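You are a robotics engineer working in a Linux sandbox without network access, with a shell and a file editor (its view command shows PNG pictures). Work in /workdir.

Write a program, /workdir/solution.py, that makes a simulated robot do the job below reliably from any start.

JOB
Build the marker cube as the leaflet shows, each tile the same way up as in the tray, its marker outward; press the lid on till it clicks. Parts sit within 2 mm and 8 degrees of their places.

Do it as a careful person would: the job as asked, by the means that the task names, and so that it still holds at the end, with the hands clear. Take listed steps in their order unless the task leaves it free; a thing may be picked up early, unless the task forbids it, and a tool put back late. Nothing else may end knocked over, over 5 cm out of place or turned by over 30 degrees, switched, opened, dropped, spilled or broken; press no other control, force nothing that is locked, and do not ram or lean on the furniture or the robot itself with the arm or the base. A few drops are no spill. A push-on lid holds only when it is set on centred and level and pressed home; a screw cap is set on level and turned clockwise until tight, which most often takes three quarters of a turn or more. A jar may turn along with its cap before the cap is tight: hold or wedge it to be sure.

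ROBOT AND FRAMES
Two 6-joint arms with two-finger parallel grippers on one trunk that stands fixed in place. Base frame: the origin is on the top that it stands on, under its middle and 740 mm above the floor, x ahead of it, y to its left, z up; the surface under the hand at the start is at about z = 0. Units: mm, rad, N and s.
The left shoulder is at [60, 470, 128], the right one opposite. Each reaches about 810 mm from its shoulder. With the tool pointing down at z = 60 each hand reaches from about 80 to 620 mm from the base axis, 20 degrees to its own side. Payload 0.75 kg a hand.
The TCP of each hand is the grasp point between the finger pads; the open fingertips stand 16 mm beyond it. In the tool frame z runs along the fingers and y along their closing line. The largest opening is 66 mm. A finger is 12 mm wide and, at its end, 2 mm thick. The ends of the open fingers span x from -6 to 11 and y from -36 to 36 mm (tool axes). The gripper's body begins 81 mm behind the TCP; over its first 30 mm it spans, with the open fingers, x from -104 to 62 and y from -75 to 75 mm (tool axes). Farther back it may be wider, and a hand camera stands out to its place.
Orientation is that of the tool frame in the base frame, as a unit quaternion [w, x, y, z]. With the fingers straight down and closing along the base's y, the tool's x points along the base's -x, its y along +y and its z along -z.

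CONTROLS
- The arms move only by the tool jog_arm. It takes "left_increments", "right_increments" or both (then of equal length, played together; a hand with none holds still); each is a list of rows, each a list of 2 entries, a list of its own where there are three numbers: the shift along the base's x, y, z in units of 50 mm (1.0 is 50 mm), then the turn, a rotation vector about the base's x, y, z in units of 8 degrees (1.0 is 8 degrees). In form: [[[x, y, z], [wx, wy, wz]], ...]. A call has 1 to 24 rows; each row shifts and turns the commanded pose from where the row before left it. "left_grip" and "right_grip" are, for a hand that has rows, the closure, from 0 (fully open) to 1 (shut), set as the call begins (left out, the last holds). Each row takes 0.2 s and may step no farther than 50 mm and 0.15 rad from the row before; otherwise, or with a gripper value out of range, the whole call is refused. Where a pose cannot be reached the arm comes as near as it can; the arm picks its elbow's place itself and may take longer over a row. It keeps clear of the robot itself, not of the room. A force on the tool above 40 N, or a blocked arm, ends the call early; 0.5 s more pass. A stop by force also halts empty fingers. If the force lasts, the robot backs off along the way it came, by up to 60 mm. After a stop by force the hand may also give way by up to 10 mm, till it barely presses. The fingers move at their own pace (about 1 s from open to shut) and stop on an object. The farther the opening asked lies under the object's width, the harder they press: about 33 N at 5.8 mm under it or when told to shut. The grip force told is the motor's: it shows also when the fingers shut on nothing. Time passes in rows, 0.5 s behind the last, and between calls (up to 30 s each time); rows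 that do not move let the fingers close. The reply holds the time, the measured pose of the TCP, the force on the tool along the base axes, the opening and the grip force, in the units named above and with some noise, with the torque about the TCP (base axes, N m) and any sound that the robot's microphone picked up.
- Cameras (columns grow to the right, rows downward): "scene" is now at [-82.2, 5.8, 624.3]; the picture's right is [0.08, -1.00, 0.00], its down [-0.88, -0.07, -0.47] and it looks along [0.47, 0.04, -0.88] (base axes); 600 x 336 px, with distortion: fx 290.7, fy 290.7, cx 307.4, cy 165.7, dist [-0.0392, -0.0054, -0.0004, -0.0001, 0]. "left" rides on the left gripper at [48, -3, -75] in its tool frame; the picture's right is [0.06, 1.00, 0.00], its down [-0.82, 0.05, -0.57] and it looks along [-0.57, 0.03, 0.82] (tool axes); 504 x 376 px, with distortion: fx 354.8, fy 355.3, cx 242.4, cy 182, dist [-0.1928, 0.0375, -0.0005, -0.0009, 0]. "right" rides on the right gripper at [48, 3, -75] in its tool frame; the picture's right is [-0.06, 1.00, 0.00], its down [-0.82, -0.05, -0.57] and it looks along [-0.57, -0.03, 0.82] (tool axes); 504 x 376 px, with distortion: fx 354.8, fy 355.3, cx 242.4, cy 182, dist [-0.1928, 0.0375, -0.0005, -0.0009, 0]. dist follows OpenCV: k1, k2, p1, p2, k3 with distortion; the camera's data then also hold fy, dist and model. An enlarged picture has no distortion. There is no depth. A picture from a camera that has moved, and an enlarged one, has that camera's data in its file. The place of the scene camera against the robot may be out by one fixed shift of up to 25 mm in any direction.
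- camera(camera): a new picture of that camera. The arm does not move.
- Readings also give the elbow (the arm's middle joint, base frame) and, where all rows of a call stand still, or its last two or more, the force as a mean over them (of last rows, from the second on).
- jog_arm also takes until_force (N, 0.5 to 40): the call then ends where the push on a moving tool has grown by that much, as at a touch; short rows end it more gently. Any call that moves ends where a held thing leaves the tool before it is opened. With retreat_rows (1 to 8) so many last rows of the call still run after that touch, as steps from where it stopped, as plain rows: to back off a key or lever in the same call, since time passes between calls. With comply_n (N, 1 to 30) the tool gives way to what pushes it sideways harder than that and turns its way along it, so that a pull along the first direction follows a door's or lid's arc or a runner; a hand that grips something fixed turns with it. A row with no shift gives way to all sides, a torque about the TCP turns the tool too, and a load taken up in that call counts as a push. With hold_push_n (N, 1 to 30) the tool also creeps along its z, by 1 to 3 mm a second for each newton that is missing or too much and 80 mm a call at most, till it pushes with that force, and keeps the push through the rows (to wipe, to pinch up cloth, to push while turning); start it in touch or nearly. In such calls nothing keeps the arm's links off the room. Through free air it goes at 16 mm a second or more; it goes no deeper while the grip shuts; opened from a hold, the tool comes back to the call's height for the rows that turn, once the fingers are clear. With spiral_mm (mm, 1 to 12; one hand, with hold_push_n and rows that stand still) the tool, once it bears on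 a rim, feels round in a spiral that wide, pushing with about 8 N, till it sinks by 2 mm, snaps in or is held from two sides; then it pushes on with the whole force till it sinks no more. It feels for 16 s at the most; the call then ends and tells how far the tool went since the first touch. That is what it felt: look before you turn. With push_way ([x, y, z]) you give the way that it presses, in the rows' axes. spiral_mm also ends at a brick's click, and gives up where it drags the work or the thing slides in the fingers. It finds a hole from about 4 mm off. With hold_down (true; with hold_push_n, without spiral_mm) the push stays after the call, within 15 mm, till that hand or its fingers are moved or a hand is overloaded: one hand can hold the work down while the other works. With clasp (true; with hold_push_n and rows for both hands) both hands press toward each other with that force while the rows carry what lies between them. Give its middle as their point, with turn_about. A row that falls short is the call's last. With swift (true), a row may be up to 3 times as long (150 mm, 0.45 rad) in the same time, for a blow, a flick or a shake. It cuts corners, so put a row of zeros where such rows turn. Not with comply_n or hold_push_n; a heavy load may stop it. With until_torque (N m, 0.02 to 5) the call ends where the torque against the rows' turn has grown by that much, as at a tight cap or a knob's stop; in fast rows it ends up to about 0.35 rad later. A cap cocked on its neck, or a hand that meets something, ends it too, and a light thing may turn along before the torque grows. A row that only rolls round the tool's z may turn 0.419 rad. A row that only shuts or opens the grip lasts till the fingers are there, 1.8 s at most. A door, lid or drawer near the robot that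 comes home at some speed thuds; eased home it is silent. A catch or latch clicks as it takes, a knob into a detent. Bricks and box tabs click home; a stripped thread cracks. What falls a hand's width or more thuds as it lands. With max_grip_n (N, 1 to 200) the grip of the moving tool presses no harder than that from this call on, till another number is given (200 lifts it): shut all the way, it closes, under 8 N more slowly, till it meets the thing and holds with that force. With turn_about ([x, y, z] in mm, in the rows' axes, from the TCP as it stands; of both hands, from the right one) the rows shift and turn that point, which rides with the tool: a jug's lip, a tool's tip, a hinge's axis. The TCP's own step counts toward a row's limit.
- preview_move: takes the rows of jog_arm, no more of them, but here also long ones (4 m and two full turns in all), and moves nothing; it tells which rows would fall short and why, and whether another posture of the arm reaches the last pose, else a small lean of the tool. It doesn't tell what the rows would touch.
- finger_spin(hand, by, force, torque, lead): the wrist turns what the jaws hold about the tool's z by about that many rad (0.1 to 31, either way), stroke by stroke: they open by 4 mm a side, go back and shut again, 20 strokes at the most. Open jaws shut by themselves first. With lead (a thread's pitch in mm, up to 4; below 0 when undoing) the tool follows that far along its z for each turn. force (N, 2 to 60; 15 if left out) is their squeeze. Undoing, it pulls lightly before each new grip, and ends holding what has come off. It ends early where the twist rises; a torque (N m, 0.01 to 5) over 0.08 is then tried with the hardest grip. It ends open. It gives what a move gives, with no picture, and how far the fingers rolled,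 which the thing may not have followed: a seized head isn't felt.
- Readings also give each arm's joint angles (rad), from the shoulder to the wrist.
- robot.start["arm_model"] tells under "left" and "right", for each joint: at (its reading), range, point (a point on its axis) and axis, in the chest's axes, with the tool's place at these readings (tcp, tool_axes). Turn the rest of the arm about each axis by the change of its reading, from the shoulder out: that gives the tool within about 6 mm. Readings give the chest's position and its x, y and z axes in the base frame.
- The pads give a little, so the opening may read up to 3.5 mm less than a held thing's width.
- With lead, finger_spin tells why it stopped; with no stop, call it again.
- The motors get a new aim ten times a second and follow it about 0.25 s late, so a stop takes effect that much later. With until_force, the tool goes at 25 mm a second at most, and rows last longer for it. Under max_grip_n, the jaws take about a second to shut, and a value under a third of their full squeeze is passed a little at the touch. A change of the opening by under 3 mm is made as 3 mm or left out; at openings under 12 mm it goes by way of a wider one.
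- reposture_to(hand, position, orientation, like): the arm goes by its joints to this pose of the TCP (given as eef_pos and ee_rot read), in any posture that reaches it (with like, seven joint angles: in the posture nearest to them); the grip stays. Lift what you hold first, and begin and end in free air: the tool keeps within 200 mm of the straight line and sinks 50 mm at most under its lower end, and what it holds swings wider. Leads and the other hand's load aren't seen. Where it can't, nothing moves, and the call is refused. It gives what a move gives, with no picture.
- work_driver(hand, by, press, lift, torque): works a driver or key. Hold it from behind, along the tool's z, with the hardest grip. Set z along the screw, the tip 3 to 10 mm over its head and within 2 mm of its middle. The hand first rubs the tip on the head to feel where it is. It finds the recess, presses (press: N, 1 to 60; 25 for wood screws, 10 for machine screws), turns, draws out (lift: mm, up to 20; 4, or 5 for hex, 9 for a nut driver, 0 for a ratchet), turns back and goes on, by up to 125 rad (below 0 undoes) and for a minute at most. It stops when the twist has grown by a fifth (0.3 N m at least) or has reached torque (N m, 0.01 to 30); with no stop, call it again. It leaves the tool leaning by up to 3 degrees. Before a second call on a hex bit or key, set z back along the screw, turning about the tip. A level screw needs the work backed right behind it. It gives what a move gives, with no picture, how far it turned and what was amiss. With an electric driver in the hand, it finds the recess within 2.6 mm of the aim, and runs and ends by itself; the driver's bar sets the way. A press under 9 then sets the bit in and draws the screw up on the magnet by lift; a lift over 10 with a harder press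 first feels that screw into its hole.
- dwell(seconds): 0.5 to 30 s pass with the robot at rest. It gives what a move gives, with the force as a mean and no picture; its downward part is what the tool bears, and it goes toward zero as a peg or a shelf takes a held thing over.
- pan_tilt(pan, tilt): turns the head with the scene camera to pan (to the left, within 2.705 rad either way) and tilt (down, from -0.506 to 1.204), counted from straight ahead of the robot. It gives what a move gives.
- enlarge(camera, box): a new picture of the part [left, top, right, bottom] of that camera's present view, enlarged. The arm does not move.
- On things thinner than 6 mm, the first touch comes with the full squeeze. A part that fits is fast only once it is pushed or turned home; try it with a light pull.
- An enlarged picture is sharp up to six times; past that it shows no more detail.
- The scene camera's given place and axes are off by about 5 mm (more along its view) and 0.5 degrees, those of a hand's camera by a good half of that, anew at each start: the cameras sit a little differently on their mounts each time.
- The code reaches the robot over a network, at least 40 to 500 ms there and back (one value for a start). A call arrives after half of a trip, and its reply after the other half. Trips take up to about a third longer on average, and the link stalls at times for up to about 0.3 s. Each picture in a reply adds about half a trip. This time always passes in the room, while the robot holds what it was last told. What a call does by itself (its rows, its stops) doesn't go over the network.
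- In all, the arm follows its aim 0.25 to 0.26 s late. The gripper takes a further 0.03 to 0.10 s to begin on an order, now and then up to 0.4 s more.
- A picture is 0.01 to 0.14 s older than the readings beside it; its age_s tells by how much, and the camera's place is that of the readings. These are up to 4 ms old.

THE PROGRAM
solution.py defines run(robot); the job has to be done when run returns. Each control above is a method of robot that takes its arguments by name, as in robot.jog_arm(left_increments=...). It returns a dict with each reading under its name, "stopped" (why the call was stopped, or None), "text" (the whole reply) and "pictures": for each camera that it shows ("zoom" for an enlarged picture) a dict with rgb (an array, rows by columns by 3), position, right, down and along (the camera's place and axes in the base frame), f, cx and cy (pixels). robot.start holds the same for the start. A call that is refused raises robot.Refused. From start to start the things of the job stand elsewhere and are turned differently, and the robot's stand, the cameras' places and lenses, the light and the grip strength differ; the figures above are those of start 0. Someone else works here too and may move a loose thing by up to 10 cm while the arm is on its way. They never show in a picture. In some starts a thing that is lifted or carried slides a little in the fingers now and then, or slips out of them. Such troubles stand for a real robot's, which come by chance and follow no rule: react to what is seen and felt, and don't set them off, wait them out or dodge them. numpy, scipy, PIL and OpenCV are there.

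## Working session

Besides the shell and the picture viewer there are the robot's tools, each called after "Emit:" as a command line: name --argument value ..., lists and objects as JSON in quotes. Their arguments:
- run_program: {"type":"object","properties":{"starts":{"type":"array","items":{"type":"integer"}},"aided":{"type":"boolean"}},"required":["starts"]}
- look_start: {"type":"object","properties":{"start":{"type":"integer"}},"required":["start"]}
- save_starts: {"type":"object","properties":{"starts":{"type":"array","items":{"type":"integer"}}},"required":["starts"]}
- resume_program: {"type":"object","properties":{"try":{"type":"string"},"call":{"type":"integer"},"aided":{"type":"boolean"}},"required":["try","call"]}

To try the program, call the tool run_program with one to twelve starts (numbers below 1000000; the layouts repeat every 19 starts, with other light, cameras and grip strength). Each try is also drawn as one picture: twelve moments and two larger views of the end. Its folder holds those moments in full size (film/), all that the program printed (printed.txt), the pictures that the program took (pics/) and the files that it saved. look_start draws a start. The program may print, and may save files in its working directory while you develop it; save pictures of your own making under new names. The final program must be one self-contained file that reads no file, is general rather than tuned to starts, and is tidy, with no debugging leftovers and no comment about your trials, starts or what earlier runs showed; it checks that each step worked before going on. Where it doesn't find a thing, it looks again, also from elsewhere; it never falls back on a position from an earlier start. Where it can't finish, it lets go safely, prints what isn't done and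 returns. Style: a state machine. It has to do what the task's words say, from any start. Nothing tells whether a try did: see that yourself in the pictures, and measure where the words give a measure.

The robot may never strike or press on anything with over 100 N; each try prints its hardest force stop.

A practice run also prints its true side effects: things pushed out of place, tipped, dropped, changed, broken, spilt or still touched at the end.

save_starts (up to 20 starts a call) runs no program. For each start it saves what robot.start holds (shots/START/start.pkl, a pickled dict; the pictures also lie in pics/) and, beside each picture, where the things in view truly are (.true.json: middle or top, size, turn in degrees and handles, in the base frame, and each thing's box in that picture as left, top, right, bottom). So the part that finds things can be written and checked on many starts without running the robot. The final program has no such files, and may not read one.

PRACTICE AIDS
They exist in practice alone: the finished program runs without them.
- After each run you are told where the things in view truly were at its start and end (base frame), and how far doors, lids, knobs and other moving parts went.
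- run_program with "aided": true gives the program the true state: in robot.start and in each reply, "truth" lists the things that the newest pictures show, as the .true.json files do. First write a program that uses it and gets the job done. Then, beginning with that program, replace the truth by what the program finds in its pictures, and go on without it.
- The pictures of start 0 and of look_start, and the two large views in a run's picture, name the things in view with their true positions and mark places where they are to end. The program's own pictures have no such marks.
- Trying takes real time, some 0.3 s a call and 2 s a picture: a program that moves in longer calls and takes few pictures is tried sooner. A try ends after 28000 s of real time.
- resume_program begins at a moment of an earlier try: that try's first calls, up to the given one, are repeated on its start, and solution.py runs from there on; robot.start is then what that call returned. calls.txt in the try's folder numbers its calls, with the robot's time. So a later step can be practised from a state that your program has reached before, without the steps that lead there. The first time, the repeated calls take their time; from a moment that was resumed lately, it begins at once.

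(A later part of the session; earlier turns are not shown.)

Emit:
run_program --starts '[37,38,39,40,41,42,43,44,45,46,47,48]'

```text
start 37: the program ran to its end; ended at 354 s after 269 calls; force stops 0; side effects: none; picture: runs/022_start37/film.png
truly, at the start (base frame, mm): cube frame middle [188.0, 13.0, 25.0], turned -58.0 degrees; brass ballast middle [100.0, 17.0, 7.0], turned 26.0 degrees; rubber damper middle [87.0, 238.0, 9.0], turned -92.0 degrees; motion sensor middle [179.0, 234.0, 9.0], turned -92.0 degrees; red marker tile middle [196.0, -150.0, 26.0], turned -89.0 degrees; green marker tile middle [107.0, -235.0, 26.0], turned -89.0 degrees; yellow marker tile middle [197.0, -234.0, 26.0], turned -89.0 degrees; orange marker tile middle [106.0, -151.0, 26.0], turned -89.0 degrees; cube lid middle [75.0, 144.0, 11.0], turned 64.0 degrees; marker cube leaflet middle [453.0, -55.0, 133.0], turned -79.0 degrees; cube core tray middle [138.0, 194.0, 6.0], turned -92.0 degrees; marker tile tray middle [152.0, -193.0, 7.0], turned -89.0 degrees
truly, at the end (base frame, mm): cube frame middle [186.0, 11.0, 25.0], turned -56.0 degrees; brass ballast middle [186.0, 11.0, 13.0], turned 52.0 degrees; rubber damper middle [186.0, 11.0, 25.0], turned -60.0 degrees; red marker tile middle [167.0, -2.0, 28.0], turned -56.0 degrees; orange marker tile middle [173.0, 31.0, 28.0], turned -146.0 degrees; cube lid middle [186.0, 11.0, 50.0], turned -56.0 degrees; cube core tray middle [138.0, 193.0, 6.0], turned -92.0 degrees; marker tile tray middle [152.0, -191.0, 7.0], turned -89.0 degrees; marker cube leaflet middle [453.0, -55.0, 133.0], turned -79.0 degrees
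approach: the lid is not where it was
the cube is built

start 38: the program ran to its end; ended at 314 s after 255 calls; force stops 0; side effects: none; picture: runs/022_start38/film.png
truly, at the start (base frame, mm): cube frame middle [155.0, -29.0, 25.0], turned -120.0 degrees; brass ballast middle [132.0, 166.0, 11.0], turned -132.0 degrees; rubber damper middle [93.0, 232.0, 9.0], turned -90.0 degrees; motion sensor middle [185.0, 232.0, 9.0], turned -90.0 degrees; red marker tile middle [190.0, -148.0, 26.0], turned -90.0 degrees; green marker tile middle [100.0, -232.0, 26.0], turned -90.0 degrees; yellow marker tile middle [190.0, -232.0, 26.0], turned -90.0 degrees; orange marker tile middle [100.0, -148.0, 26.0], turned -90.0 degrees; cube lid middle [215.0, 140.0, 11.0], turned -172.0 degrees; marker cube leaflet middle [425.0, -43.0, 133.0], turned -102.0 degrees; marker tile tray middle [145.0, -190.0, 7.0], turned -90.0 degrees; cube core tray middle [145.0, 190.0, 6.0], turned -90.0 degrees
truly, at the end (base frame, mm): cube frame middle [154.0, -27.0, 25.0], turned -121.0 degrees; brass ballast middle [153.0, -26.0, 13.0], turned -165.0 degrees; rubber damper middle [153.0, -27.0, 25.0], turned -120.0 degrees; motion sensor middle [154.0, -27.0, 34.0], turned -112.0 degrees; red marker tile middle [133.0, -15.0, 28.0], turned -121.0 degrees; orange marker tile middle [166.0, -6.0, 28.0], turned 149.0 degrees; cube lid middle [154.0, -27.0, 50.0], turned -121.0 degrees; marker tile tray middle [145.0, -190.0, 7.0], turned -90.0 degrees; cube core tray middle [140.0, 190.0, 6.0], turned -90.0 degrees; marker cube leaflet middle [425.0, -43.0, 133.0], turned -102.0 degrees
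the cube is built

start 39: the program ran to its end; ended at 729 s after 431 calls; force stops 0; side effects: none; picture: runs/022_start39/film.png
truly, at the start (base frame, mm): cube frame middle [154.0, -27.0, 25.0], turned -72.0 degrees; brass ballast middle [63.0, 128.0, 11.0], turned -56.0 degrees; rubber damper middle [43.0, 232.0, 9.0], turned -90.0 degrees; motion sensor middle [135.0, 232.0, 9.0], turned -90.0 degrees; red marker tile middle [140.0, -148.0, 26.0], turned -90.0 degrees; green marker tile middle [50.0, -232.0, 26.0], turned -90.0 degrees; yellow marker tile middle [140.0, -232.0, 26.0], turned -90.0 degrees; orange marker tile middle [50.0, -148.0, 26.0], turned -90.0 degrees; cube lid middle [149.0, 134.0, 11.0], turned 60.0 degrees; marker cube leaflet middle [415.0, -55.0, 133.0], turned -96.0 degrees; cube core tray middle [95.0, 190.0, 6.0], turned -90.0 degrees; marker tile tray middle [95.0, -190.0, 7.0], turned -90.0 degrees
truly, at the end (base frame, mm): cube frame middle [152.0, -26.0, 25.0], turned -72.0 degrees; brass ballast middle [152.0, -26.0, 13.0], turned 2.0 degrees; rubber damper middle [152.0, -27.0, 25.0], turned -67.0 degrees; motion sensor middle [152.0, -27.0, 34.0], turned -63.0 degrees; red marker tile middle [129.0, -33.0, 28.0], turned -72.0 degrees; green marker tile middle [159.0, -49.0, 28.0], turned 18.0 degrees; yellow marker tile middle [174.0, -19.0, 28.0], turned 108.0 degrees; orange marker tile middle [144.0, -4.0, 28.0], turned -162.0 degrees; cube lid middle [152.0, -26.0, 50.0], turned -73.0 degrees; cube core tray middle [95.0, 190.0, 6.0], turned -90.0 degrees; marker tile tray middle [95.0, -189.0, 7.0], turned -90.0 degrees; marker cube leaflet middle [415.0, -55.0, 133.0], turned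 -96.0 degrees
inspect: the yellow tile sits askew
inspect: the yellow tile is not at its place
inspect: the yellow tile is not at its place
inspect: the yellow tile is not at its place
the cube is built

start 40: the program ran to its end; ended at 343 s after 260 calls; force stops 0; side effects: none; picture: runs/022_start40/film.png
truly, at the start (base frame, mm): cube frame middle [164.0, -20.0, 25.0], turned -120.0 degrees; brass ballast middle [134.0, 162.0, 11.0], turned -151.0 degrees; rubber damper middle [93.0, 232.0, 9.0], turned -90.0 degrees; motion sensor middle [185.0, 232.0, 9.0], turned -90.0 degrees; red marker tile middle [190.0, -148.0, 26.0], turned -90.0 degrees; green marker tile middle [100.0, -232.0, 26.0], turned -90.0 degrees; yellow marker tile middle [190.0, -232.0, 26.0], turned -90.0 degrees; orange marker tile middle [100.0, -148.0, 26.0], turned -90.0 degrees; cube lid middle [107.0, 73.0, 9.0], turned -90.0 degrees; marker cube leaflet middle [468.0, 23.0, 133.0], turned -96.0 degrees; cube core tray middle [145.0, 190.0, 6.0], turned -90.0 degrees; marker tile tray middle [145.0, -190.0, 7.0], turned -90.0 degrees
truly, at the end (base frame, mm): cube frame middle [162.0, -17.0, 25.0], turned -120.0 degrees; brass ballast middle [162.0, -17.0, 13.0], turned 172.0 degrees; rubber damper middle [162.0, -17.0, 25.0], turned -120.0 degrees; red marker tile middle [142.0, -5.0, 28.0], turned -120.0 degrees; green marker tile middle [150.0, -37.0, 28.0], turned -30.0 degrees; cube lid middle [162.0, -17.0, 50.0], turned -120.0 degrees; cube core tray middle [145.0, 190.0, 6.0], turned -90.0 degrees; marker tile tray middle [145.0, -192.0, 7.0], turned -90.0 degrees; marker cube leaflet middle [468.0, 23.0, 133.0], turned -96.0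 degrees
approach: the rubber damper is not where it was
the cube is built

start 41: the program ran to its end; ended at 316 s after 251 calls; force stops 0; side effects: none; picture: runs/022_start41/film.png
truly, at the start (base frame, mm): cube frame middle [211.0, -24.0, 25.0], turned -75.0 degrees; brass ballast middle [121.0, 119.0, 11.0], turned 102.0 degrees; rubber damper middle [93.0, 232.0, 9.0], turned -90.0 degrees; motion sensor middle [185.0, 232.0, 9.0], turned -90.0 degrees; red marker tile middle [190.0, -148.0, 26.0], turned -90.0 degrees; green marker tile middle [100.0, -232.0, 26.0], turned -90.0 degrees; yellow marker tile middle [190.0, -232.0, 26.0], turned -90.0 degrees; orange marker tile middle [100.0, -148.0, 26.0], turned -90.0 degrees; cube lid middle [188.0, 165.0, 11.0], turned -179.0 degrees; marker cube leaflet middle [454.0, -63.0, 133.0], turned -96.0 degrees; marker tile tray middle [145.0, -190.0, 7.0], turned -90.0 degrees; cube core tray middle [145.0, 190.0, 6.0], turned -90.0 degrees
truly, at the end (base frame, mm): cube frame middle [208.0, -23.0, 25.0], turned -75.0 degrees; brass ballast middle [208.0, -23.0, 13.0], turned -161.0 degrees; rubber damper middle [209.0, -23.0, 25.0], turned -78.0 degrees; red marker tile middle [185.0, -29.0, 28.0], turned -75.0 degrees; cube lid middle [208.0, -23.0, 50.0], turned -75.0 degrees; marker tile tray middle [145.0, -192.0, 7.0], turned -90.0 degrees; cube core tray middle [145.0, 190.0, 6.0], turned -90.0 degrees; marker cube leaflet middle [454.0, -63.0, 133.0], turned -96.0 degrees
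the cube is built

start 42: the program ran to its end; ended at 346 s after 258 calls; force stops 0; side effects: none; picture: runs/022_start42/film.png
truly, at the start (base frame, mm): cube frame middle [95.0, -26.0, 25.0], turned -91.0 degrees; brass ballast middle [59.0, 111.0, 11.0], turned -44.0 degrees; rubber damper middle [43.0, 232.0, 9.0], turned -90.0 degrees; motion sensor middle [135.0, 232.0, 9.0], turned -90.0 degrees; red marker tile middle [130.0, -147.0, 26.0], turned -88.0 degrees; green marker tile middle [43.0, -234.0, 26.0], turned -88.0 degrees; yellow marker tile middle [133.0, -231.0, 26.0], turned -88.0 degrees; orange marker tile middle [40.0, -150.0, 26.0], turned -88.0 degrees; cube lid middle [122.0, 132.0, 11.0], turned -7.0 degrees; marker cube leaflet middle [360.0, -42.0, 133.0], turned -99.0 degrees; marker tile tray middle [86.0, -190.0, 7.0], turned -88.0 degrees; cube core tray middle [95.0, 190.0, 6.0], turned -90.0 degrees
truly, at the end (base frame, mm): cube frame middle [93.0, -28.0, 25.0], turned -92.0 degrees; brass ballast middle [93.0, -28.0, 13.0], turned -47.0 degrees; rubber damper middle [93.0, -28.0, 25.0], turned -98.0 degrees; motion sensor middle [93.0, -28.0, 34.0], turned 172.0 degrees; red marker tile middle [69.0, -27.0, 28.0], turned -92.0 degrees; green marker tile middle [92.0, -52.0, 28.0], turned -2.0 degrees; orange marker tile middle [94.0, -4.0, 28.0], turned 178.0 degrees; cube lid middle [93.0, -28.0, 50.0], turned -92.0 degrees; marker tile tray middle [86.0, -191.0, 7.0], turned -88.0 degrees; cube core tray middle [179.0, 88.0, 6.0], turned -99.0 degrees; marker cube leaflet middle [360.0, -42.0, 133.0], turned -99.0 degrees
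carry: the frame is not where it was
the cube is built

start 43: the program ran to its end; ended at 300 s after 220 calls; force stops 0; side effects: none; picture: runs/022_start43/film.png
truly, at the start (base frame, mm): cube frame middle [175.0, 78.0, 25.0], turned -86.0 degrees; brass ballast middle [98.0, 102.0, 7.0], turned -155.0 degrees; rubber damper middle [93.0, 282.0, 9.0], turned -90.0 degrees; motion sensor middle [185.0, 282.0, 9.0], turned -90.0 degrees; red marker tile middle [190.0, -98.0, 26.0], turned -90.0 degrees; green marker tile middle [100.0, -182.0, 26.0], turned -90.0 degrees; yellow marker tile middle [190.0, -182.0, 26.0], turned -90.0 degrees; orange marker tile middle [100.0, -98.0, 26.0], turned -90.0 degrees; cube lid middle [207.0, 197.0, 11.0], turned 45.0 degrees; marker cube leaflet middle [420.0, 1.0, 133.0], turned -92.0 degrees; marker tile tray middle [145.0, -140.0, 7.0], turned -90.0 degrees; cube core tray middle [145.0, 240.0, 6.0], turned -90.0 degrees
truly, at the end (base frame, mm): cube frame middle [172.0, 81.0, 25.0], turned -87.0 degrees; brass ballast middle [172.0, 81.0, 13.0], turned -153.0 degrees; rubber damper middle [172.0, 81.0, 25.0], turned -82.0 degrees; motion sensor middle [172.0, 81.0, 34.0], turned -95.0 degrees; red marker tile middle [148.0, 80.0, 28.0], turned -87.0 degrees; green marker tile middle [173.0, 57.0, 28.0], turned 3.0 degrees; yellow marker tile middle [196.0, 82.0, 28.0], turned 93.0 degrees; orange marker tile middle [100.0, -100.0, 26.0], turned -90.0 degrees; cube lid middle [207.0, 197.0, 11.0], turned 45.0 degrees; cube core tray middle [145.0, 240.0, 6.0], turned -90.0 degrees; marker tile tray middle [145.0, -141.0, 7.0], turned -90.0 degrees; marker cube leaflet middle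 [420.0, 1.0, 133.0], turned -92.0 degrees
carry: a pose was beyond the joints' limits
carry: a pose was beyond the joints' limits
carry: a pose was beyond the joints' limits
carry: a pose was beyond the joints' limits
carry: a pose was beyond the joints' limits
carry: a pose was beyond the joints' limits
carry: a pose was beyond the joints' limits
carry: a pose was beyond the joints' limits
not fitted: orange tile, lid

start 44: the program ran to its end; ended at 306 s after 239 calls; force stops 0; side effects: none; picture: runs/022_start44/film.png
truly, at the start (base frame, mm): cube frame middle [182.0, -6.0, 25.0], turned -86.0 degrees; brass ballast middle [110.0, 25.0, 7.0], turned 11.0 degrees; rubber damper middle [93.0, 232.0, 9.0], turned -90.0 degrees; motion sensor middle [185.0, 232.0, 9.0], turned -90.0 degrees; red marker tile middle [188.0, -151.0, 26.0], turned -87.0 degrees; green marker tile middle [102.0, -239.0, 26.0], turned -87.0 degrees; yellow marker tile middle [192.0, -235.0, 26.0], turned -87.0 degrees; orange marker tile middle [98.0, -155.0, 26.0], turned -87.0 degrees; cube lid middle [164.0, 152.0, 11.0], turned -56.0 degrees; marker cube leaflet middle [399.0, 50.0, 133.0], turned -97.0 degrees; marker tile tray middle [145.0, -195.0, 7.0], turned -87.0 degrees; cube core tray middle [145.0, 190.0, 6.0], turned -90.0 degrees
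truly, at the end (base frame, mm): cube frame middle [180.0, -8.0, 25.0], turned -85.0 degrees; brass ballast middle [180.0, -8.0, 13.0], turned 14.0 degrees; rubber damper middle [181.0, -8.0, 25.0], turned -97.0 degrees; red marker tile middle [157.0, -9.0, 28.0], turned -85.0 degrees; cube lid middle [180.0, -8.0, 50.0], turned -86.0 degrees; marker tile tray middle [145.0, -195.0, 7.0], turned -87.0 degrees; cube core tray middle [145.0, 190.0, 6.0], turned -90.0 degrees; marker cube leaflet middle [399.0, 50.0, 133.0], turned -97.0 degrees
the cube is built

start 45: the program ran to its end; ended at 376 s after 255 calls; force stops 0; side effects: none; picture: runs/022_start45/film.png
truly, at the start (base frame, mm): cube frame middle [170.0, -27.0, 25.0], turned -113.0 degrees; brass ballast middle [67.0, 157.0, 11.0], turned 95.0 degrees; rubber damper middle [93.0, 232.0, 9.0], turned -90.0 degrees; motion sensor middle [185.0, 232.0, 9.0], turned -90.0 degrees; red marker tile middle [195.0, -153.0, 26.0], turned -88.0 degrees; green marker tile middle [108.0, -240.0, 26.0], turned -88.0 degrees; yellow marker tile middle [198.0, -237.0, 26.0], turned -88.0 degrees; orange marker tile middle [105.0, -156.0, 26.0], turned -88.0 degrees; cube lid middle [185.0, 152.0, 11.0], turned -90.0 degrees; marker cube leaflet middle [416.0, 40.0, 133.0], turned -100.0 degrees; marker tile tray middle [151.0, -197.0, 7.0], turned -88.0 degrees; cube core tray middle [145.0, 190.0, 6.0], turned -90.0 degrees
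truly, at the end (base frame, mm): cube frame middle [170.0, -27.0, 25.0], turned -113.0 degrees; brass ballast middle [170.0, -27.0, 13.0], turned 73.0 degrees; red marker tile middle [149.0, -18.0, 28.0], turned -113.0 degrees; cube lid middle [170.0, -27.0, 50.0], turned -113.0 degrees; marker tile tray middle [151.0, -198.0, 7.0], turned -88.0 degrees; cube core tray middle [145.0, 190.0, 6.0], turned -90.0 degrees; marker cube leaflet middle [416.0, 40.0, 133.0], turned -100.0 degrees
the cube is built

start 46: the program ran to its end; ended at 355 s after 258 calls; force stops 0; side effects: none; picture: runs/022_start46/film.png
truly, at the start (base frame, mm): cube frame middle [200.0, 42.0, 25.0], turned -76.0 degrees; brass ballast middle [98.0, 50.0, 7.0], turned -73.0 degrees; rubber damper middle [93.0, 232.0, 9.0], turned -90.0 degrees; motion sensor middle [185.0, 232.0, 9.0], turned -90.0 degrees; red marker tile middle [190.0, -148.0, 26.0], turned -90.0 degrees; green marker tile middle [100.0, -232.0, 26.0], turned -90.0 degrees; yellow marker tile middle [190.0, -232.0, 26.0], turned -90.0 degrees; orange marker tile middle [100.0, -148.0, 26.0], turned -90.0 degrees; cube lid middle [95.0, 153.0, 11.0], turned -18.0 degrees; marker cube leaflet middle [443.0, 88.0, 133.0], turned -90.0 degrees; cube core tray middle [145.0, 190.0, 6.0], turned -90.0 degrees; marker tile tray middle [145.0, -190.0, 7.0], turned -90.0 degrees
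truly, at the end (base frame, mm): cube frame middle [200.0, 41.0, 25.0], turned -76.0 degrees; brass ballast middle [200.0, 42.0, 13.0], turned -63.0 degrees; rubber damper middle [200.0, 42.0, 25.0], turned -70.0 degrees; red marker tile middle [177.0, 35.0, 28.0], turned -76.0 degrees; orange marker tile middle [194.0, 64.0, 28.0], turned -166.0 degrees; cube lid middle [200.0, 41.0, 50.0], turned -76.0 degrees; marker tile tray middle [145.0, -190.0, 7.0], turned -90.0 degrees; cube core tray middle [145.0, 190.0, 6.0], turned -90.0 degrees; marker cube leaflet middle [443.0, 88.0, 133.0], turned -90.0 degrees
the cube is built

start 47: the program ran to its end; ended at 324 s after 256 calls; force stops 0; side effects: none; picture: runs/022_start47/film.png
truly, at the start (base frame, mm): cube frame middle [145.0, 28.0, 25.0], turned -117.0 degrees; brass ballast middle [133.0, 190.0, 11.0], turned 99.0 degrees; rubber damper middle [93.0, 282.0, 9.0], turned -90.0 degrees; motion sensor middle [185.0, 282.0, 9.0], turned -90.0 degrees; red marker tile middle [190.0, -98.0, 26.0], turned -90.0 degrees; green marker tile middle [100.0, -182.0, 26.0], turned -90.0 degrees; yellow marker tile middle [190.0, -182.0, 26.0], turned -90.0 degrees; orange marker tile middle [100.0, -98.0, 26.0], turned -90.0 degrees; cube lid middle [205.0, 194.0, 11.0], turned -19.0 degrees; marker cube leaflet middle [454.0, 64.0, 133.0], turned -70.0 degrees; marker tile tray middle [145.0, -140.0, 7.0], turned -90.0 degrees; cube core tray middle [145.0, 240.0, 6.0], turned -90.0 degrees
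truly, at the end (base frame, mm): cube frame middle [145.0, 27.0, 25.0], turned -117.0 degrees; brass ballast middle [145.0, 27.0, 13.0], turned 76.0 degrees; rubber damper middle [145.0, 27.0, 25.0], turned -111.0 degrees; red marker tile middle [124.0, 38.0, 28.0], turned -117.0 degrees; green marker tile middle [135.0, 6.0, 28.0], turned -27.0 degrees; orange marker tile middle [156.0, 49.0, 28.0], turned 153.0 degrees; cube lid middle [145.0, 27.0, 50.0], turned -117.0 degrees; cube core tray middle [145.0, 240.0, 6.0], turned -90.0 degrees; marker tile tray middle [145.0, -138.0, 7.0], turned -90.0 degrees; marker cube leaflet middle [454.0, 64.0, 133.0], turned -70.0 degrees
the cube is built

start 48: the program ran to its end; ended at 375 s after 249 calls; force stops 0; side effects: none; picture: runs/022_start48/film.png
truly, at the start (base frame, mm): cube frame middle [192.0, -30.0, 25.0], turned -120.0 degrees; brass ballast middle [87.0, 52.0, 7.0], turned 18.0 degrees; rubber damper middle [98.0, 239.0, 9.0], turned -92.0 degrees; motion sensor middle [190.0, 235.0, 9.0], turned -92.0 degrees; red marker tile middle [208.0, -152.0, 26.0], turned -89.0 degrees; green marker tile middle [119.0, -237.0, 26.0], turned -89.0 degrees; yellow marker tile middle [209.0, -236.0, 26.0], turned -89.0 degrees; orange marker tile middle [118.0, -153.0, 26.0], turned -89.0 degrees; cube lid middle [156.0, 150.0, 11.0], turned 140.0 degrees; marker cube leaflet middle [427.0, 6.0, 133.0], turned -92.0 degrees; marker tile tray middle [164.0, -195.0, 7.0], turned -89.0 degrees; cube core tray middle [149.0, 195.0, 6.0], turned -92.0 degrees
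truly, at the end (base frame, mm): cube frame middle [190.0, -29.0, 25.0], turned -119.0 degrees; brass ballast middle [189.0, -29.0, 13.0], turned -17.0 degrees; rubber damper middle [189.0, -29.0, 25.0], turned -115.0 degrees; motion sensor middle [189.0, -29.0, 34.0], turned -123.0 degrees; red marker tile middle [169.0, -18.0, 28.0], turned -119.0 degrees; green marker tile middle [178.0, -49.0, 28.0], turned -29.0 degrees; yellow marker tile middle [211.0, -41.0, 28.0], turned 61.0 degrees; cube lid middle [190.0, -29.0, 50.0], turned -120.0 degrees; marker tile tray middle [164.0, -194.0, 7.0], turned -89.0 degrees; cube core tray middle [149.0, 195.0, 6.0], turned -92.0 degrees; marker cube leaflet middle [427.0, 6.0, 133.0], turned -92.0 degrees
the cube is built
```

```bash
cd /workdir; ls; ls runs | tail -30; wc -l src/*.py
```

```text
dev
pics
runs
shots
solution.py
src
start0
019_start20
019_start21
019_start22
019_start23
019_start24
020_start15
021_start25
021_start26
021_start27
021_start28
021_start29
021_start30
021_start31
021_start32
021_start33
021_start34
021_start35
021_start36
022_start37
022_start38
022_start39
022_start40
022_start41
022_start42
022_start43
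022_start44
022_start45
022_start46
022_start47
022_start48
   14 src/00_head.py
   67 src/10_geom.py
  211 src/20_shapes.py
  234 src/25_vision.py
  363 src/30_arm.py
  266 src/35_parts.py
  433 src/40_job.py
 1588 total
```

```bash
cd /workdir; cat src/40_job.py
```

```text
# ---------------------------------------------------------------------------------------------
# The job
# ---------------------------------------------------------------------------------------------

class State(enum.Enum):
    PREPARE = enum.auto()        # calibrate the hand cameras, clear the head's view
    SURVEY = enum.auto()         # find the frame and the next part, choose a hand and a grasp
    SIGHT_FRAME = enum.auto()    # tie that hand's readings to the head's view
    APPROACH = enum.auto()       # bring the open fingers over the part
    GRASP = enum.auto()          # take it and lift it
    CARRY = enum.auto()          # bring it over the frame
    ENGAGE = enum.auto()         # start it onto the pin, into its slots or into the frame's top
    RELEASE = enum.auto()        # lower it and let go
    INSPECT = enum.auto()        # see whether it sits at its place
    PRESS = enum.auto()          # push it home
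    RECOVER = enum.auto()        # get clear after a setback
    FINISH = enum.auto()         # let go, park and report
    DONE = enum.auto()


WORK_AREA = box_corners((-10, -330, 0), (350, 350, 1))
CARRY_HEIGHT = 66.0     # of the lowest point of the fingers and their load
MAST_CLEARANCE = 150.0  # this far ahead, the gripper can turn freely
MOST_SETBACKS = 8       # for one part
MOST_PRESSES = 4


def park_pose(hand):
    return shift(200, 300 if hand.side == "left" else -300, 230) @ DOWN


def lookouts(hand):
    """Poses from which a hand's camera overlooks the table, across it and along it."""
    side = 1 if hand.side == "left" else -1
    return [shift(190, 320 * side, 230) @ turn("z", -80 * side) @ DOWN, shift(160, 150 * side, 230) @ DOWN]


def awkwardness(hand, tool):
    """A cost for a turned wrist and for a stretched arm, which moves less exactly."""
    return angle_between(tool[:3, 0], DOWN[:3, 0]) / 120 + max(0, hand.chain.reach(tool) - 450) / 50


def route(start, goal, load=()):
    """The poses that lead up from the start, across in front of the mast and down to the goal."""
    def raised(T):
        lowest = apply(T, np.vstack([gripper_skin(0), *load]))[:, 2].min()
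        return shift(z=max(0, CARRY_HEIGHT - lowest)) @ T

    def ahead(T):
        return T if short else shift(x=max(0, MAST_CLEARANCE - T[0, 3])) @ T

    short = np.linalg.norm((goal - start)[:2, 3]) < 50 and np.linalg.norm(rotation_vector(goal @ inverse(start))) < 0.35
    poses = [start, raised(start), ahead(raised(start)), ahead(raised(goal)), raised(goal), goal]
    return [T for T, before in zip(poses[1:], poses) if not np.allclose(T, before)]


class Job:
    def __init__(self, robot):
        self.link = Link(robot)
        self.head = Head(self.link)
        self.hands = [Hand(self.link, side) for side in ("left", "right")]
        self.to_do, self.fitted = leaflet_steps(), []
        self.state, self.setbacks = State.PREPARE, 0
        self.leaflet = []       # (shape, pose), if it has been seen
        self.others = []        # (shape, pose) of the parts that come later
        self.missed = []        # the tool's poses in the grasps that failed
        self.presses = 0
        self.hand = None        # the hand at work
        self.overview = None    # the frame's pose as the head sees it
        self.frame = None       # the frame's pose as the hand at work finds it
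        self.source = None      # the part's pose where it rests
        self.grasp_pose = None  # the tool's pose in the part
        self.place = None       # the part's place in the frame

    def run(self):
        while self.state is not State.DONE:
            try:
                self.state = getattr(self, self.state.name.lower())()
            except (Setback, self.link.robot.Refused) as setback:
                print(f"{self.state.name.lower()}: {setback}")
                self.setbacks += 1
                self.state = State.RECOVER if self.setbacks < MOST_SETBACKS else State.FINISH

    @property
    def part(self):
        return self.to_do[0]

    @property
    def cube(self):
        return cube_of(self.fitted)

    @property
    def landmarks(self):
        return [(Block(1.1 * FRAME.corners), self.overview), *self.leaflet]

    @property
    def holding(self):
        hand = self.hand
        return hand is not None and hand.read("gripper_force") > 4 and hand.opening > 2

    def goal(self, height):
        """The tool's pose that puts the held part over its place, with its origin at this height."""
        return self.frame @ shift(z=height - self.place[2, 3]) @ self.place @ self.grasp_pose

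    def load(self):
        return [apply(inverse(self.grasp_pose), self.part.shape.corners)] if self.holding else []

    def go(self, goal, **options):
        self.hand.travel(*route(self.hand.tool, goal, self.load()), **options)

    def park(self):
        for hand in self.hands:
            if np.linalg.norm((hand.tool - park_pose(hand))[:3, 3]) > 40:
                hand.travel(*route(hand.tool, park_pose(hand), self.load()))
                hand.synchronise(hand.commanded_pose)

    def let_go(self):
        self.hand.grip(min(max(self.hand.opening + 11, 20), FULL_OPENING), rest=2)

    # States

    def prepare(self):
        for hand in self.hands:
            calibrated = hand.calibrate(self.link.robot.start["pictures"][hand.side])
            hand.travel(shift(200, hand.tool[1, 3], 230) @ DOWN, park_pose(hand), onward=True)
            hand.synchronise(park_pose(hand))
            if not calibrated:
                hand.calibrate(self.link.call("camera", camera=hand.side)["pictures"][hand.side])
        return State.SURVEY

    def survey(self):
        self.park()
        self.head.turn_to(0, 1.2)
        view = self.head.look(WORK_AREA)
        self.leaflet = self.leaflet or find_leaflet(view)
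        if not self.seek(self.find_frame, view):
            raise Setback("the frame is not to be seen")
        area = self.head.table(view, self.landmarks)
        self.others = [(part.shape, T) for part in self.to_do[1:]
                       for _, T in sightings(view, part, part.attitudes(), area)[:1]]
        if self.holding:
            self.plan([(0, self.hand, self.grasp_pose, self.hand.tool)])
            return State.CARRY
        options = not self.link.clicked and self.seek(self.find_part, view)
        if not options:
            if self.place is None:
                raise Setback(f"the {self.part.name} is not to be seen")
            self.frame = self.hand.own(self.overview)
            return State.INSPECT
        self.plan(options)
        return State.SIGHT_FRAME if self.hand.offset is None else State.APPROACH

    def seek(self, finder, view):
        """Tries a finder on the head's picture, then on pictures from elsewhere, till it has a result."""
        views = itertools.chain([(self.head, view)], self.head.look_round(), self.look_with_hands())
        found = next(filter(None, itertools.starmap(finder, views)), None)
        self.park()
        return found

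    def look_with_hands(self):
        for hand in () if self.holding else self.hands:
            for T in lookouts(hand):
                if hand.can_travel(T):
                    hand.travel(T, **hand.closure(FULL_OPENING))
                    yield hand, hand.look()
            self.park()

    def find_frame(self, camera, view):
        spots = dark_spots(view, camera.table(view, self.leaflet), 3)
        spots += [] if self.overview is None else [self.overview[:3, 3]]
        cubes = [self.cube] if self.place is None else [self.cube, cube_of(self.fitted + [self.part])]
        found = []
        for spot, cube in itertools.product(spots, cubes):
            guesses = [shift(*spot[:2]) @ turn("z", yaw) for yaw in range(0, 360, 6)]
            T, quality = best_frame(view, cube, guesses, 20)
            if view.sees(apply(T, FRAME.corners)).all():
                found.append((quality, T))
                if quality > 0.58:
                    break
        quality, T = max(found, key=lambda item: item[0], default=(0, None))
        if quality > 0.45:
            T = on_table(view, self.facing_front(view, T), FRAME.centre, FRAME.centre[2])
            self.overview = shift(*T[:2, 3]) @ turn("z", yaw_of(T))
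        return quality > 0.45

    def facing_front(self, view, T):
        """The quarter turn of the frame that the fitted tiles show; before that, its front faces the robot."""
        before = turn("z", -90) if self.overview is None else self.overview

        def likeness(T):
            tiles = [part for part in self.fitted if isinstance(part, TilePart)]
            colours = sum(tile.shows_colour(view, apply(T @ tile.place, tile.top())) for tile in tiles)
            return colours + 0.2 * T[:3, 0] @ before[:3, 0]

        return max((T @ turn("z", yaw) for yaw in (0, 90, 180, 270)), key=likeness)

    def find_part(self, camera, view):
        """Looks closely at the likeliest patches of the part's colour; returns the ways to take it."""
        part, tried = self.part, []
        for _, rough in sightings(view, part, part.attitudes(), camera.table(view, self.landmarks)):
            centre = apply(rough, part.shape.centre)
            beside_frame = abs(apply(inverse(self.overview), centre)[:2]).max() > FRAME.HALF + 6
            if beside_frame and len(tried) < 3 and all(np.linalg.norm(centre - other) > 25 for other in tried):
                tried.append(centre)
                close = camera.look(centre + box_corners((-50, -50, 0), (50, 50, 1)))
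                T = recognise(close, part, part.attitudes(), centre, 20)
                if T is not None:
                    self.source = on_table(close, T, part.shape.centre, centre[2])
                    return self.grasps(close, T, self.hands)
        return None

    def grasps(self, view, seen, hands):
        """The ways to take the part that is seen in a picture, as (cost, hand, grasp, tool pose)."""
        part, edges, options = self.part, sharp_edges(view, self.part, seen), []
        for grasp, cost in part.grasps():
            tool = self.source @ grasp
            skin = apply(tool, gripper_skin(finger_gap(part)))
            cost += max(0, 8 - clearance(skin, self.landmarks + self.others)) + 10 * clutter(view, edges, seen @ grasp, part)
            cost += 2 * sum(angle_between(tool[:3, 0], missed[:3, 0]) < 20 for missed in self.missed)
            options += [(cost + awkwardness(hand, tool) + (hand.offset is None) / 4, hand, grasp, hand.own(tool))
                        for hand in hands]
        return options

    def plan(self, grasps):
        """Chooses the hand, the grasp and the place."""
        part, options = self.part, []
        for cost, hand, grasp, tool in grasps:
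            for place in part.places(grasp):
                goal = hand.own(self.overview @ shift(z=part.ENTRY - place[2, 3]) @ place @ grasp)
                options.append((cost + awkwardness(hand, goal), hand, grasp, place, tool, goal))
        for _, hand, grasp, place, tool, goal in sorted(options, key=lambda option: option[0]):
            postures = [hand.chain.posture(T) for T in (tool, goal)]
            if all(q is not None and hand.chain.slack(q) > 0.12 for q in postures) \
                    and hand.can_travel(*route(hand.tool, tool), *route(tool, goal)):
                self.hand, self.grasp_pose, self.place = hand, grasp, place
                return
        raise Setback(f"no hand can bring the {part.name} to its place")

    def sight_frame(self):
        hand = self.hand
        x, y = self.overview[:2, 3]
        self.go(shift(max(x - 30, 90), y, 150) @ DOWN, **hand.closure(FULL_OPENING))
        self.frame = self.overview
        self.locate_frame(hand.look(), 30)
        self.frame = hand.align(self.frame, self.overview)
        self.frame = hand.align(self.track_frame(self.overlook(0), 8), self.overview)
        hand.offset = self.frame[:3, 3] - self.overview[:3, 3]
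        return State.APPROACH

    def overlook(self, yaw, height=80):
        """Brings the open hand to where it sees the whole frame, and takes a picture of that."""
        tool = shift(*self.frame[:3, 3]) @ turn("z", yaw) @ fingertips_at((-20, 0, height))
        self.go(shift(x=max(0, 90 - tool[0, 3])) @ tool, pace=20, **self.hand.closure(FULL_OPENING))
        return self.hand.look(apply(self.frame, FRAME.corners))

    def locate_frame(self, view, spread, blockers=()):
        steps = (-spread, 0, spread)
        guesses = [shift(x, y, z) @ self.frame @ turn("z", yaw)
                   for x, y, z, yaw in itertools.product(steps, steps, (-6, 0, 6), (-5, 0, 5))]
        T, quality = best_frame(view, self.cube, guesses, 0.7 * spread, blockers)
        if quality < 0.55:
            raise Setback("the frame is not where it was")
        self.frame = T

    def track_frame(self, view, reach, blockers=()):
        T, quality = track(view, self.cube, self.frame, reach, 2, blockers)
        if quality < 0.55:
            raise Setback("the frame is not where it was")
        return T

    def approach(self):
        hand, part = self.hand, self.part
        T = hand.own(self.source)
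        self.go(T @ self.grasp_pose @ shift(15, 0, -60), **hand.closure(finger_gap(part)))
        view, centre = hand.look(), apply(T, part.shape.centre)
        found = recognise(view, part, [T], centre, 20)
        if found is None:
            found = recognise(view, part, part.attitudes(), centre, 60)
            if found is None:
                hand.offset = None
                raise Setback(f"the {part.name} is not where it was")
            self.source = shift(*-hand.offset) @ found
            self.plan(self.grasps(view, found, [hand]))
            self.go(found @ self.grasp_pose @ shift(z=-45))
        hand.travel(found @ self.grasp_pose @ shift(z=-22))
        view = hand.look(apply(found, part.shape.corners))
        self.source, quality = track(view, part.shape, found, 6, 3, part.covers(found))
        if quality < 0.6:
            raise Setback(f"the {part.name} is not where it was")
        return State.GRASP

    def grasp(self):
        hand, part = self.hand, self.part
        goal = self.source @ self.grasp_pose
        hand.travel(shift(z=1.5) @ goal, pace=12)
        hand.settle(goal, Fingers.TIP)
        self.missed.append(goal)
        if np.linalg.norm(apply(hand.tool, Fingers.TIP) - apply(goal, Fingers.TIP)) > 4:
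            raise Setback(f"the fingers do not get down to the {part.name}")
        self.grasp_pose = inverse(self.source) @ hand.tool
        hand.grip(0, max_grip_n=part.SQUEEZE, rest=3)
        if not self.holding or not -5 < hand.opening - part.WIDTH < 3:
            self.let_go()
            raise Setback(f"the fingers missed the {part.name}")
        self.missed.clear()
        hand.travel(shift(*12 * self.source[:3, 2]) @ hand.tool, pace=10)
        return State.CARRY

    def carry(self):
        hand = self.hand
        self.frame = hand.own(self.overview)
        self.go(self.goal(self.part.ENTRY + 18))
        view = hand.look()
        T = self.track_load(view)
        self.locate_frame(view, 10, [(self.part.shape, T)])
        hand.offset = self.frame[:3, 3] - self.overview[:3, 3]
        return State.ENGAGE

    def track_load(self, view, blockers=()):
        """Sees how the part sits in the fingers now, and returns its pose."""
        guess, fits = self.hand.tool @ inverse(self.grasp_pose), []
        for reach, degrees in ((2.5, 2), (8, 20)):
            fits.append(track(view, self.part.shape, guess, reach, degrees, blockers, self.hand.tool[:3, 1]))
            if fits[-1][1] > 0.78:
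                break
        T, quality = max(fits, key=lambda item: item[1])
        if quality < 0.55:
            raise Setback(f"the {self.part.name} is not in the fingers as it was")
        self.grasp_pose = inverse(T) @ self.hand.tool
        return T

    def measure(self):
        """Looks at the held part and the frame; returns the part's pose in the frame."""
        held = apply(self.hand.tool @ inverse(self.grasp_pose), self.part.shape.corners)
        view = self.hand.look(np.vstack([held, apply(self.frame, FRAME.corners)]))
        T = self.track_load(view, [(FRAME, self.frame)])
        self.frame = self.track_frame(view, 3, [(self.part.shape, T)])
        return inverse(self.frame) @ T

    def engage(self):
        hand, part = self.hand, self.part
        for _ in range(8):
            hand.travel(self.goal(part.ENTRY + 5), pace=10)
            self.measure()
            foot = inverse(self.grasp_pose)[:3, 3]
            hand.settle(self.goal(part.ENTRY), foot, part.PLAY, gap=4, tries=12)
            for _ in range(2):
                hand.stroke(self.goal(part.ENTRY - 6.5), foot)
                depth = part.ENTRY - self.measure()[2, 3]
                if depth > part.LEAD_IN:
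                    return State.RELEASE
                if -1 < depth < 0.4 or hand.blocked:
                    break
        raise Setback(f"the {part.name} does not go in")

    def release(self):
        part = self.part
        self.hand.travel(self.goal(part.release_height(self.grasp_pose)), pace=7, onward=True)
        if part.ENTRY - self.measure()[2, 3] < part.LEAD_IN:
            raise Setback(f"the {part.name} sticks at the entry")
        self.let_go()
        return State.INSPECT

    def inspect(self):
        part = self.part
        view = self.overlook(self.yaw_at_place(), 80 + 15 * (self.setbacks % 3))
        self.frame = self.track_frame(view, 10, [(part.shape, self.frame @ self.place)])
        self.source = self.find_in_frame(view)
        error = inverse(self.frame @ self.place) @ self.source
        tilt = angle_between(error[:3, 2], UP)
        if tilt > part.MOST_TILT:
            raise Setback(f"the {part.name} sits askew")
        if not (self.presses and self.link.clicked if part.CLICKS else error[2, 3] < 1.8 and tilt < 6):
            return State.PRESS if self.presses < MOST_PRESSES else State.FINISH
        self.fitted.append(self.to_do.pop(0))
        self.setbacks, self.presses, self.place, self.link.clicked = 0, 0, None, False
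        return State.SURVEY if self.to_do else State.FINISH

    def yaw_at_place(self):
        return tool_yaw(self.frame @ self.place @ self.grasp_pose)

    def find_in_frame(self, view):
        """The part's pose at or above its place: upright if the picture allows that, else cocked."""
        part, others, seat = self.part, [(FRAME, self.frame)], self.frame @ self.place
        guesses = [seat @ shift(z=z) for z in np.arange(0, part.ENTRY - self.place[2, 3] + 1, 3)]
        upright = (fit(view, part.shape, T, ((0.1, 0.1, 3), 1), 1.8, others) for T in guesses)
        cocked = (track(view, part.shape, T, 5, 16, others, self.hand.tool[:3, 1]) for T in guesses[::-2])
        best, best_quality = None, 0.45
        for T, quality in itertools.chain(upright, cocked):
            if quality > best_quality and np.linalg.norm((inverse(seat) @ T)[:2, 3]) < 3 \
                    and part.shows_colour(view, apply(T, part.top())) > 0.5:
                best, best_quality = T, quality + 0.1
                if quality > 0.7:
                    break
        if best is None:
            raise Setback(f"the {part.name} is not at its place")
        return best

    def press(self):
        hand, part = self.hand, self.part
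        top = apply(self.source, part.top().mean(axis=0))
        goal = fingertips_at(top, self.yaw_at_place())
        hand.travel(shift(z=max(16, CARRY_HEIGHT - top[2])) @ goal, pace=15)
        hand.grip(part.PRESS_OPENING, rest=3)
        hand.travel(shift(z=4) @ goal, pace=10)
        hand.settle(goal, Fingers.TIP, 1.5, gap=4, degrees=3)
        hand.push(part.PUSHES)
        self.presses += 1
        return State.INSPECT

    def recover(self):
        if self.hand is not None:
            self.hand.travel(shift(z=10) @ self.hand.tool, pace=10)
            if not self.holding:
                self.let_go()
        return State.SURVEY

    def finish(self):
        try:
            if self.holding:
                self.go(shift(z=2) @ self.source @ self.grasp_pose)
                self.let_go()
            self.park()
        except (Setback, self.link.robot.Refused) as setback:
            print(f"finish: {setback}")
        print("not fitted: " + ", ".join(part.name for part in self.to_do) if self.to_do else "the cube is built")
        return State.DONE


def run(robot):
    Job(robot).run()
```

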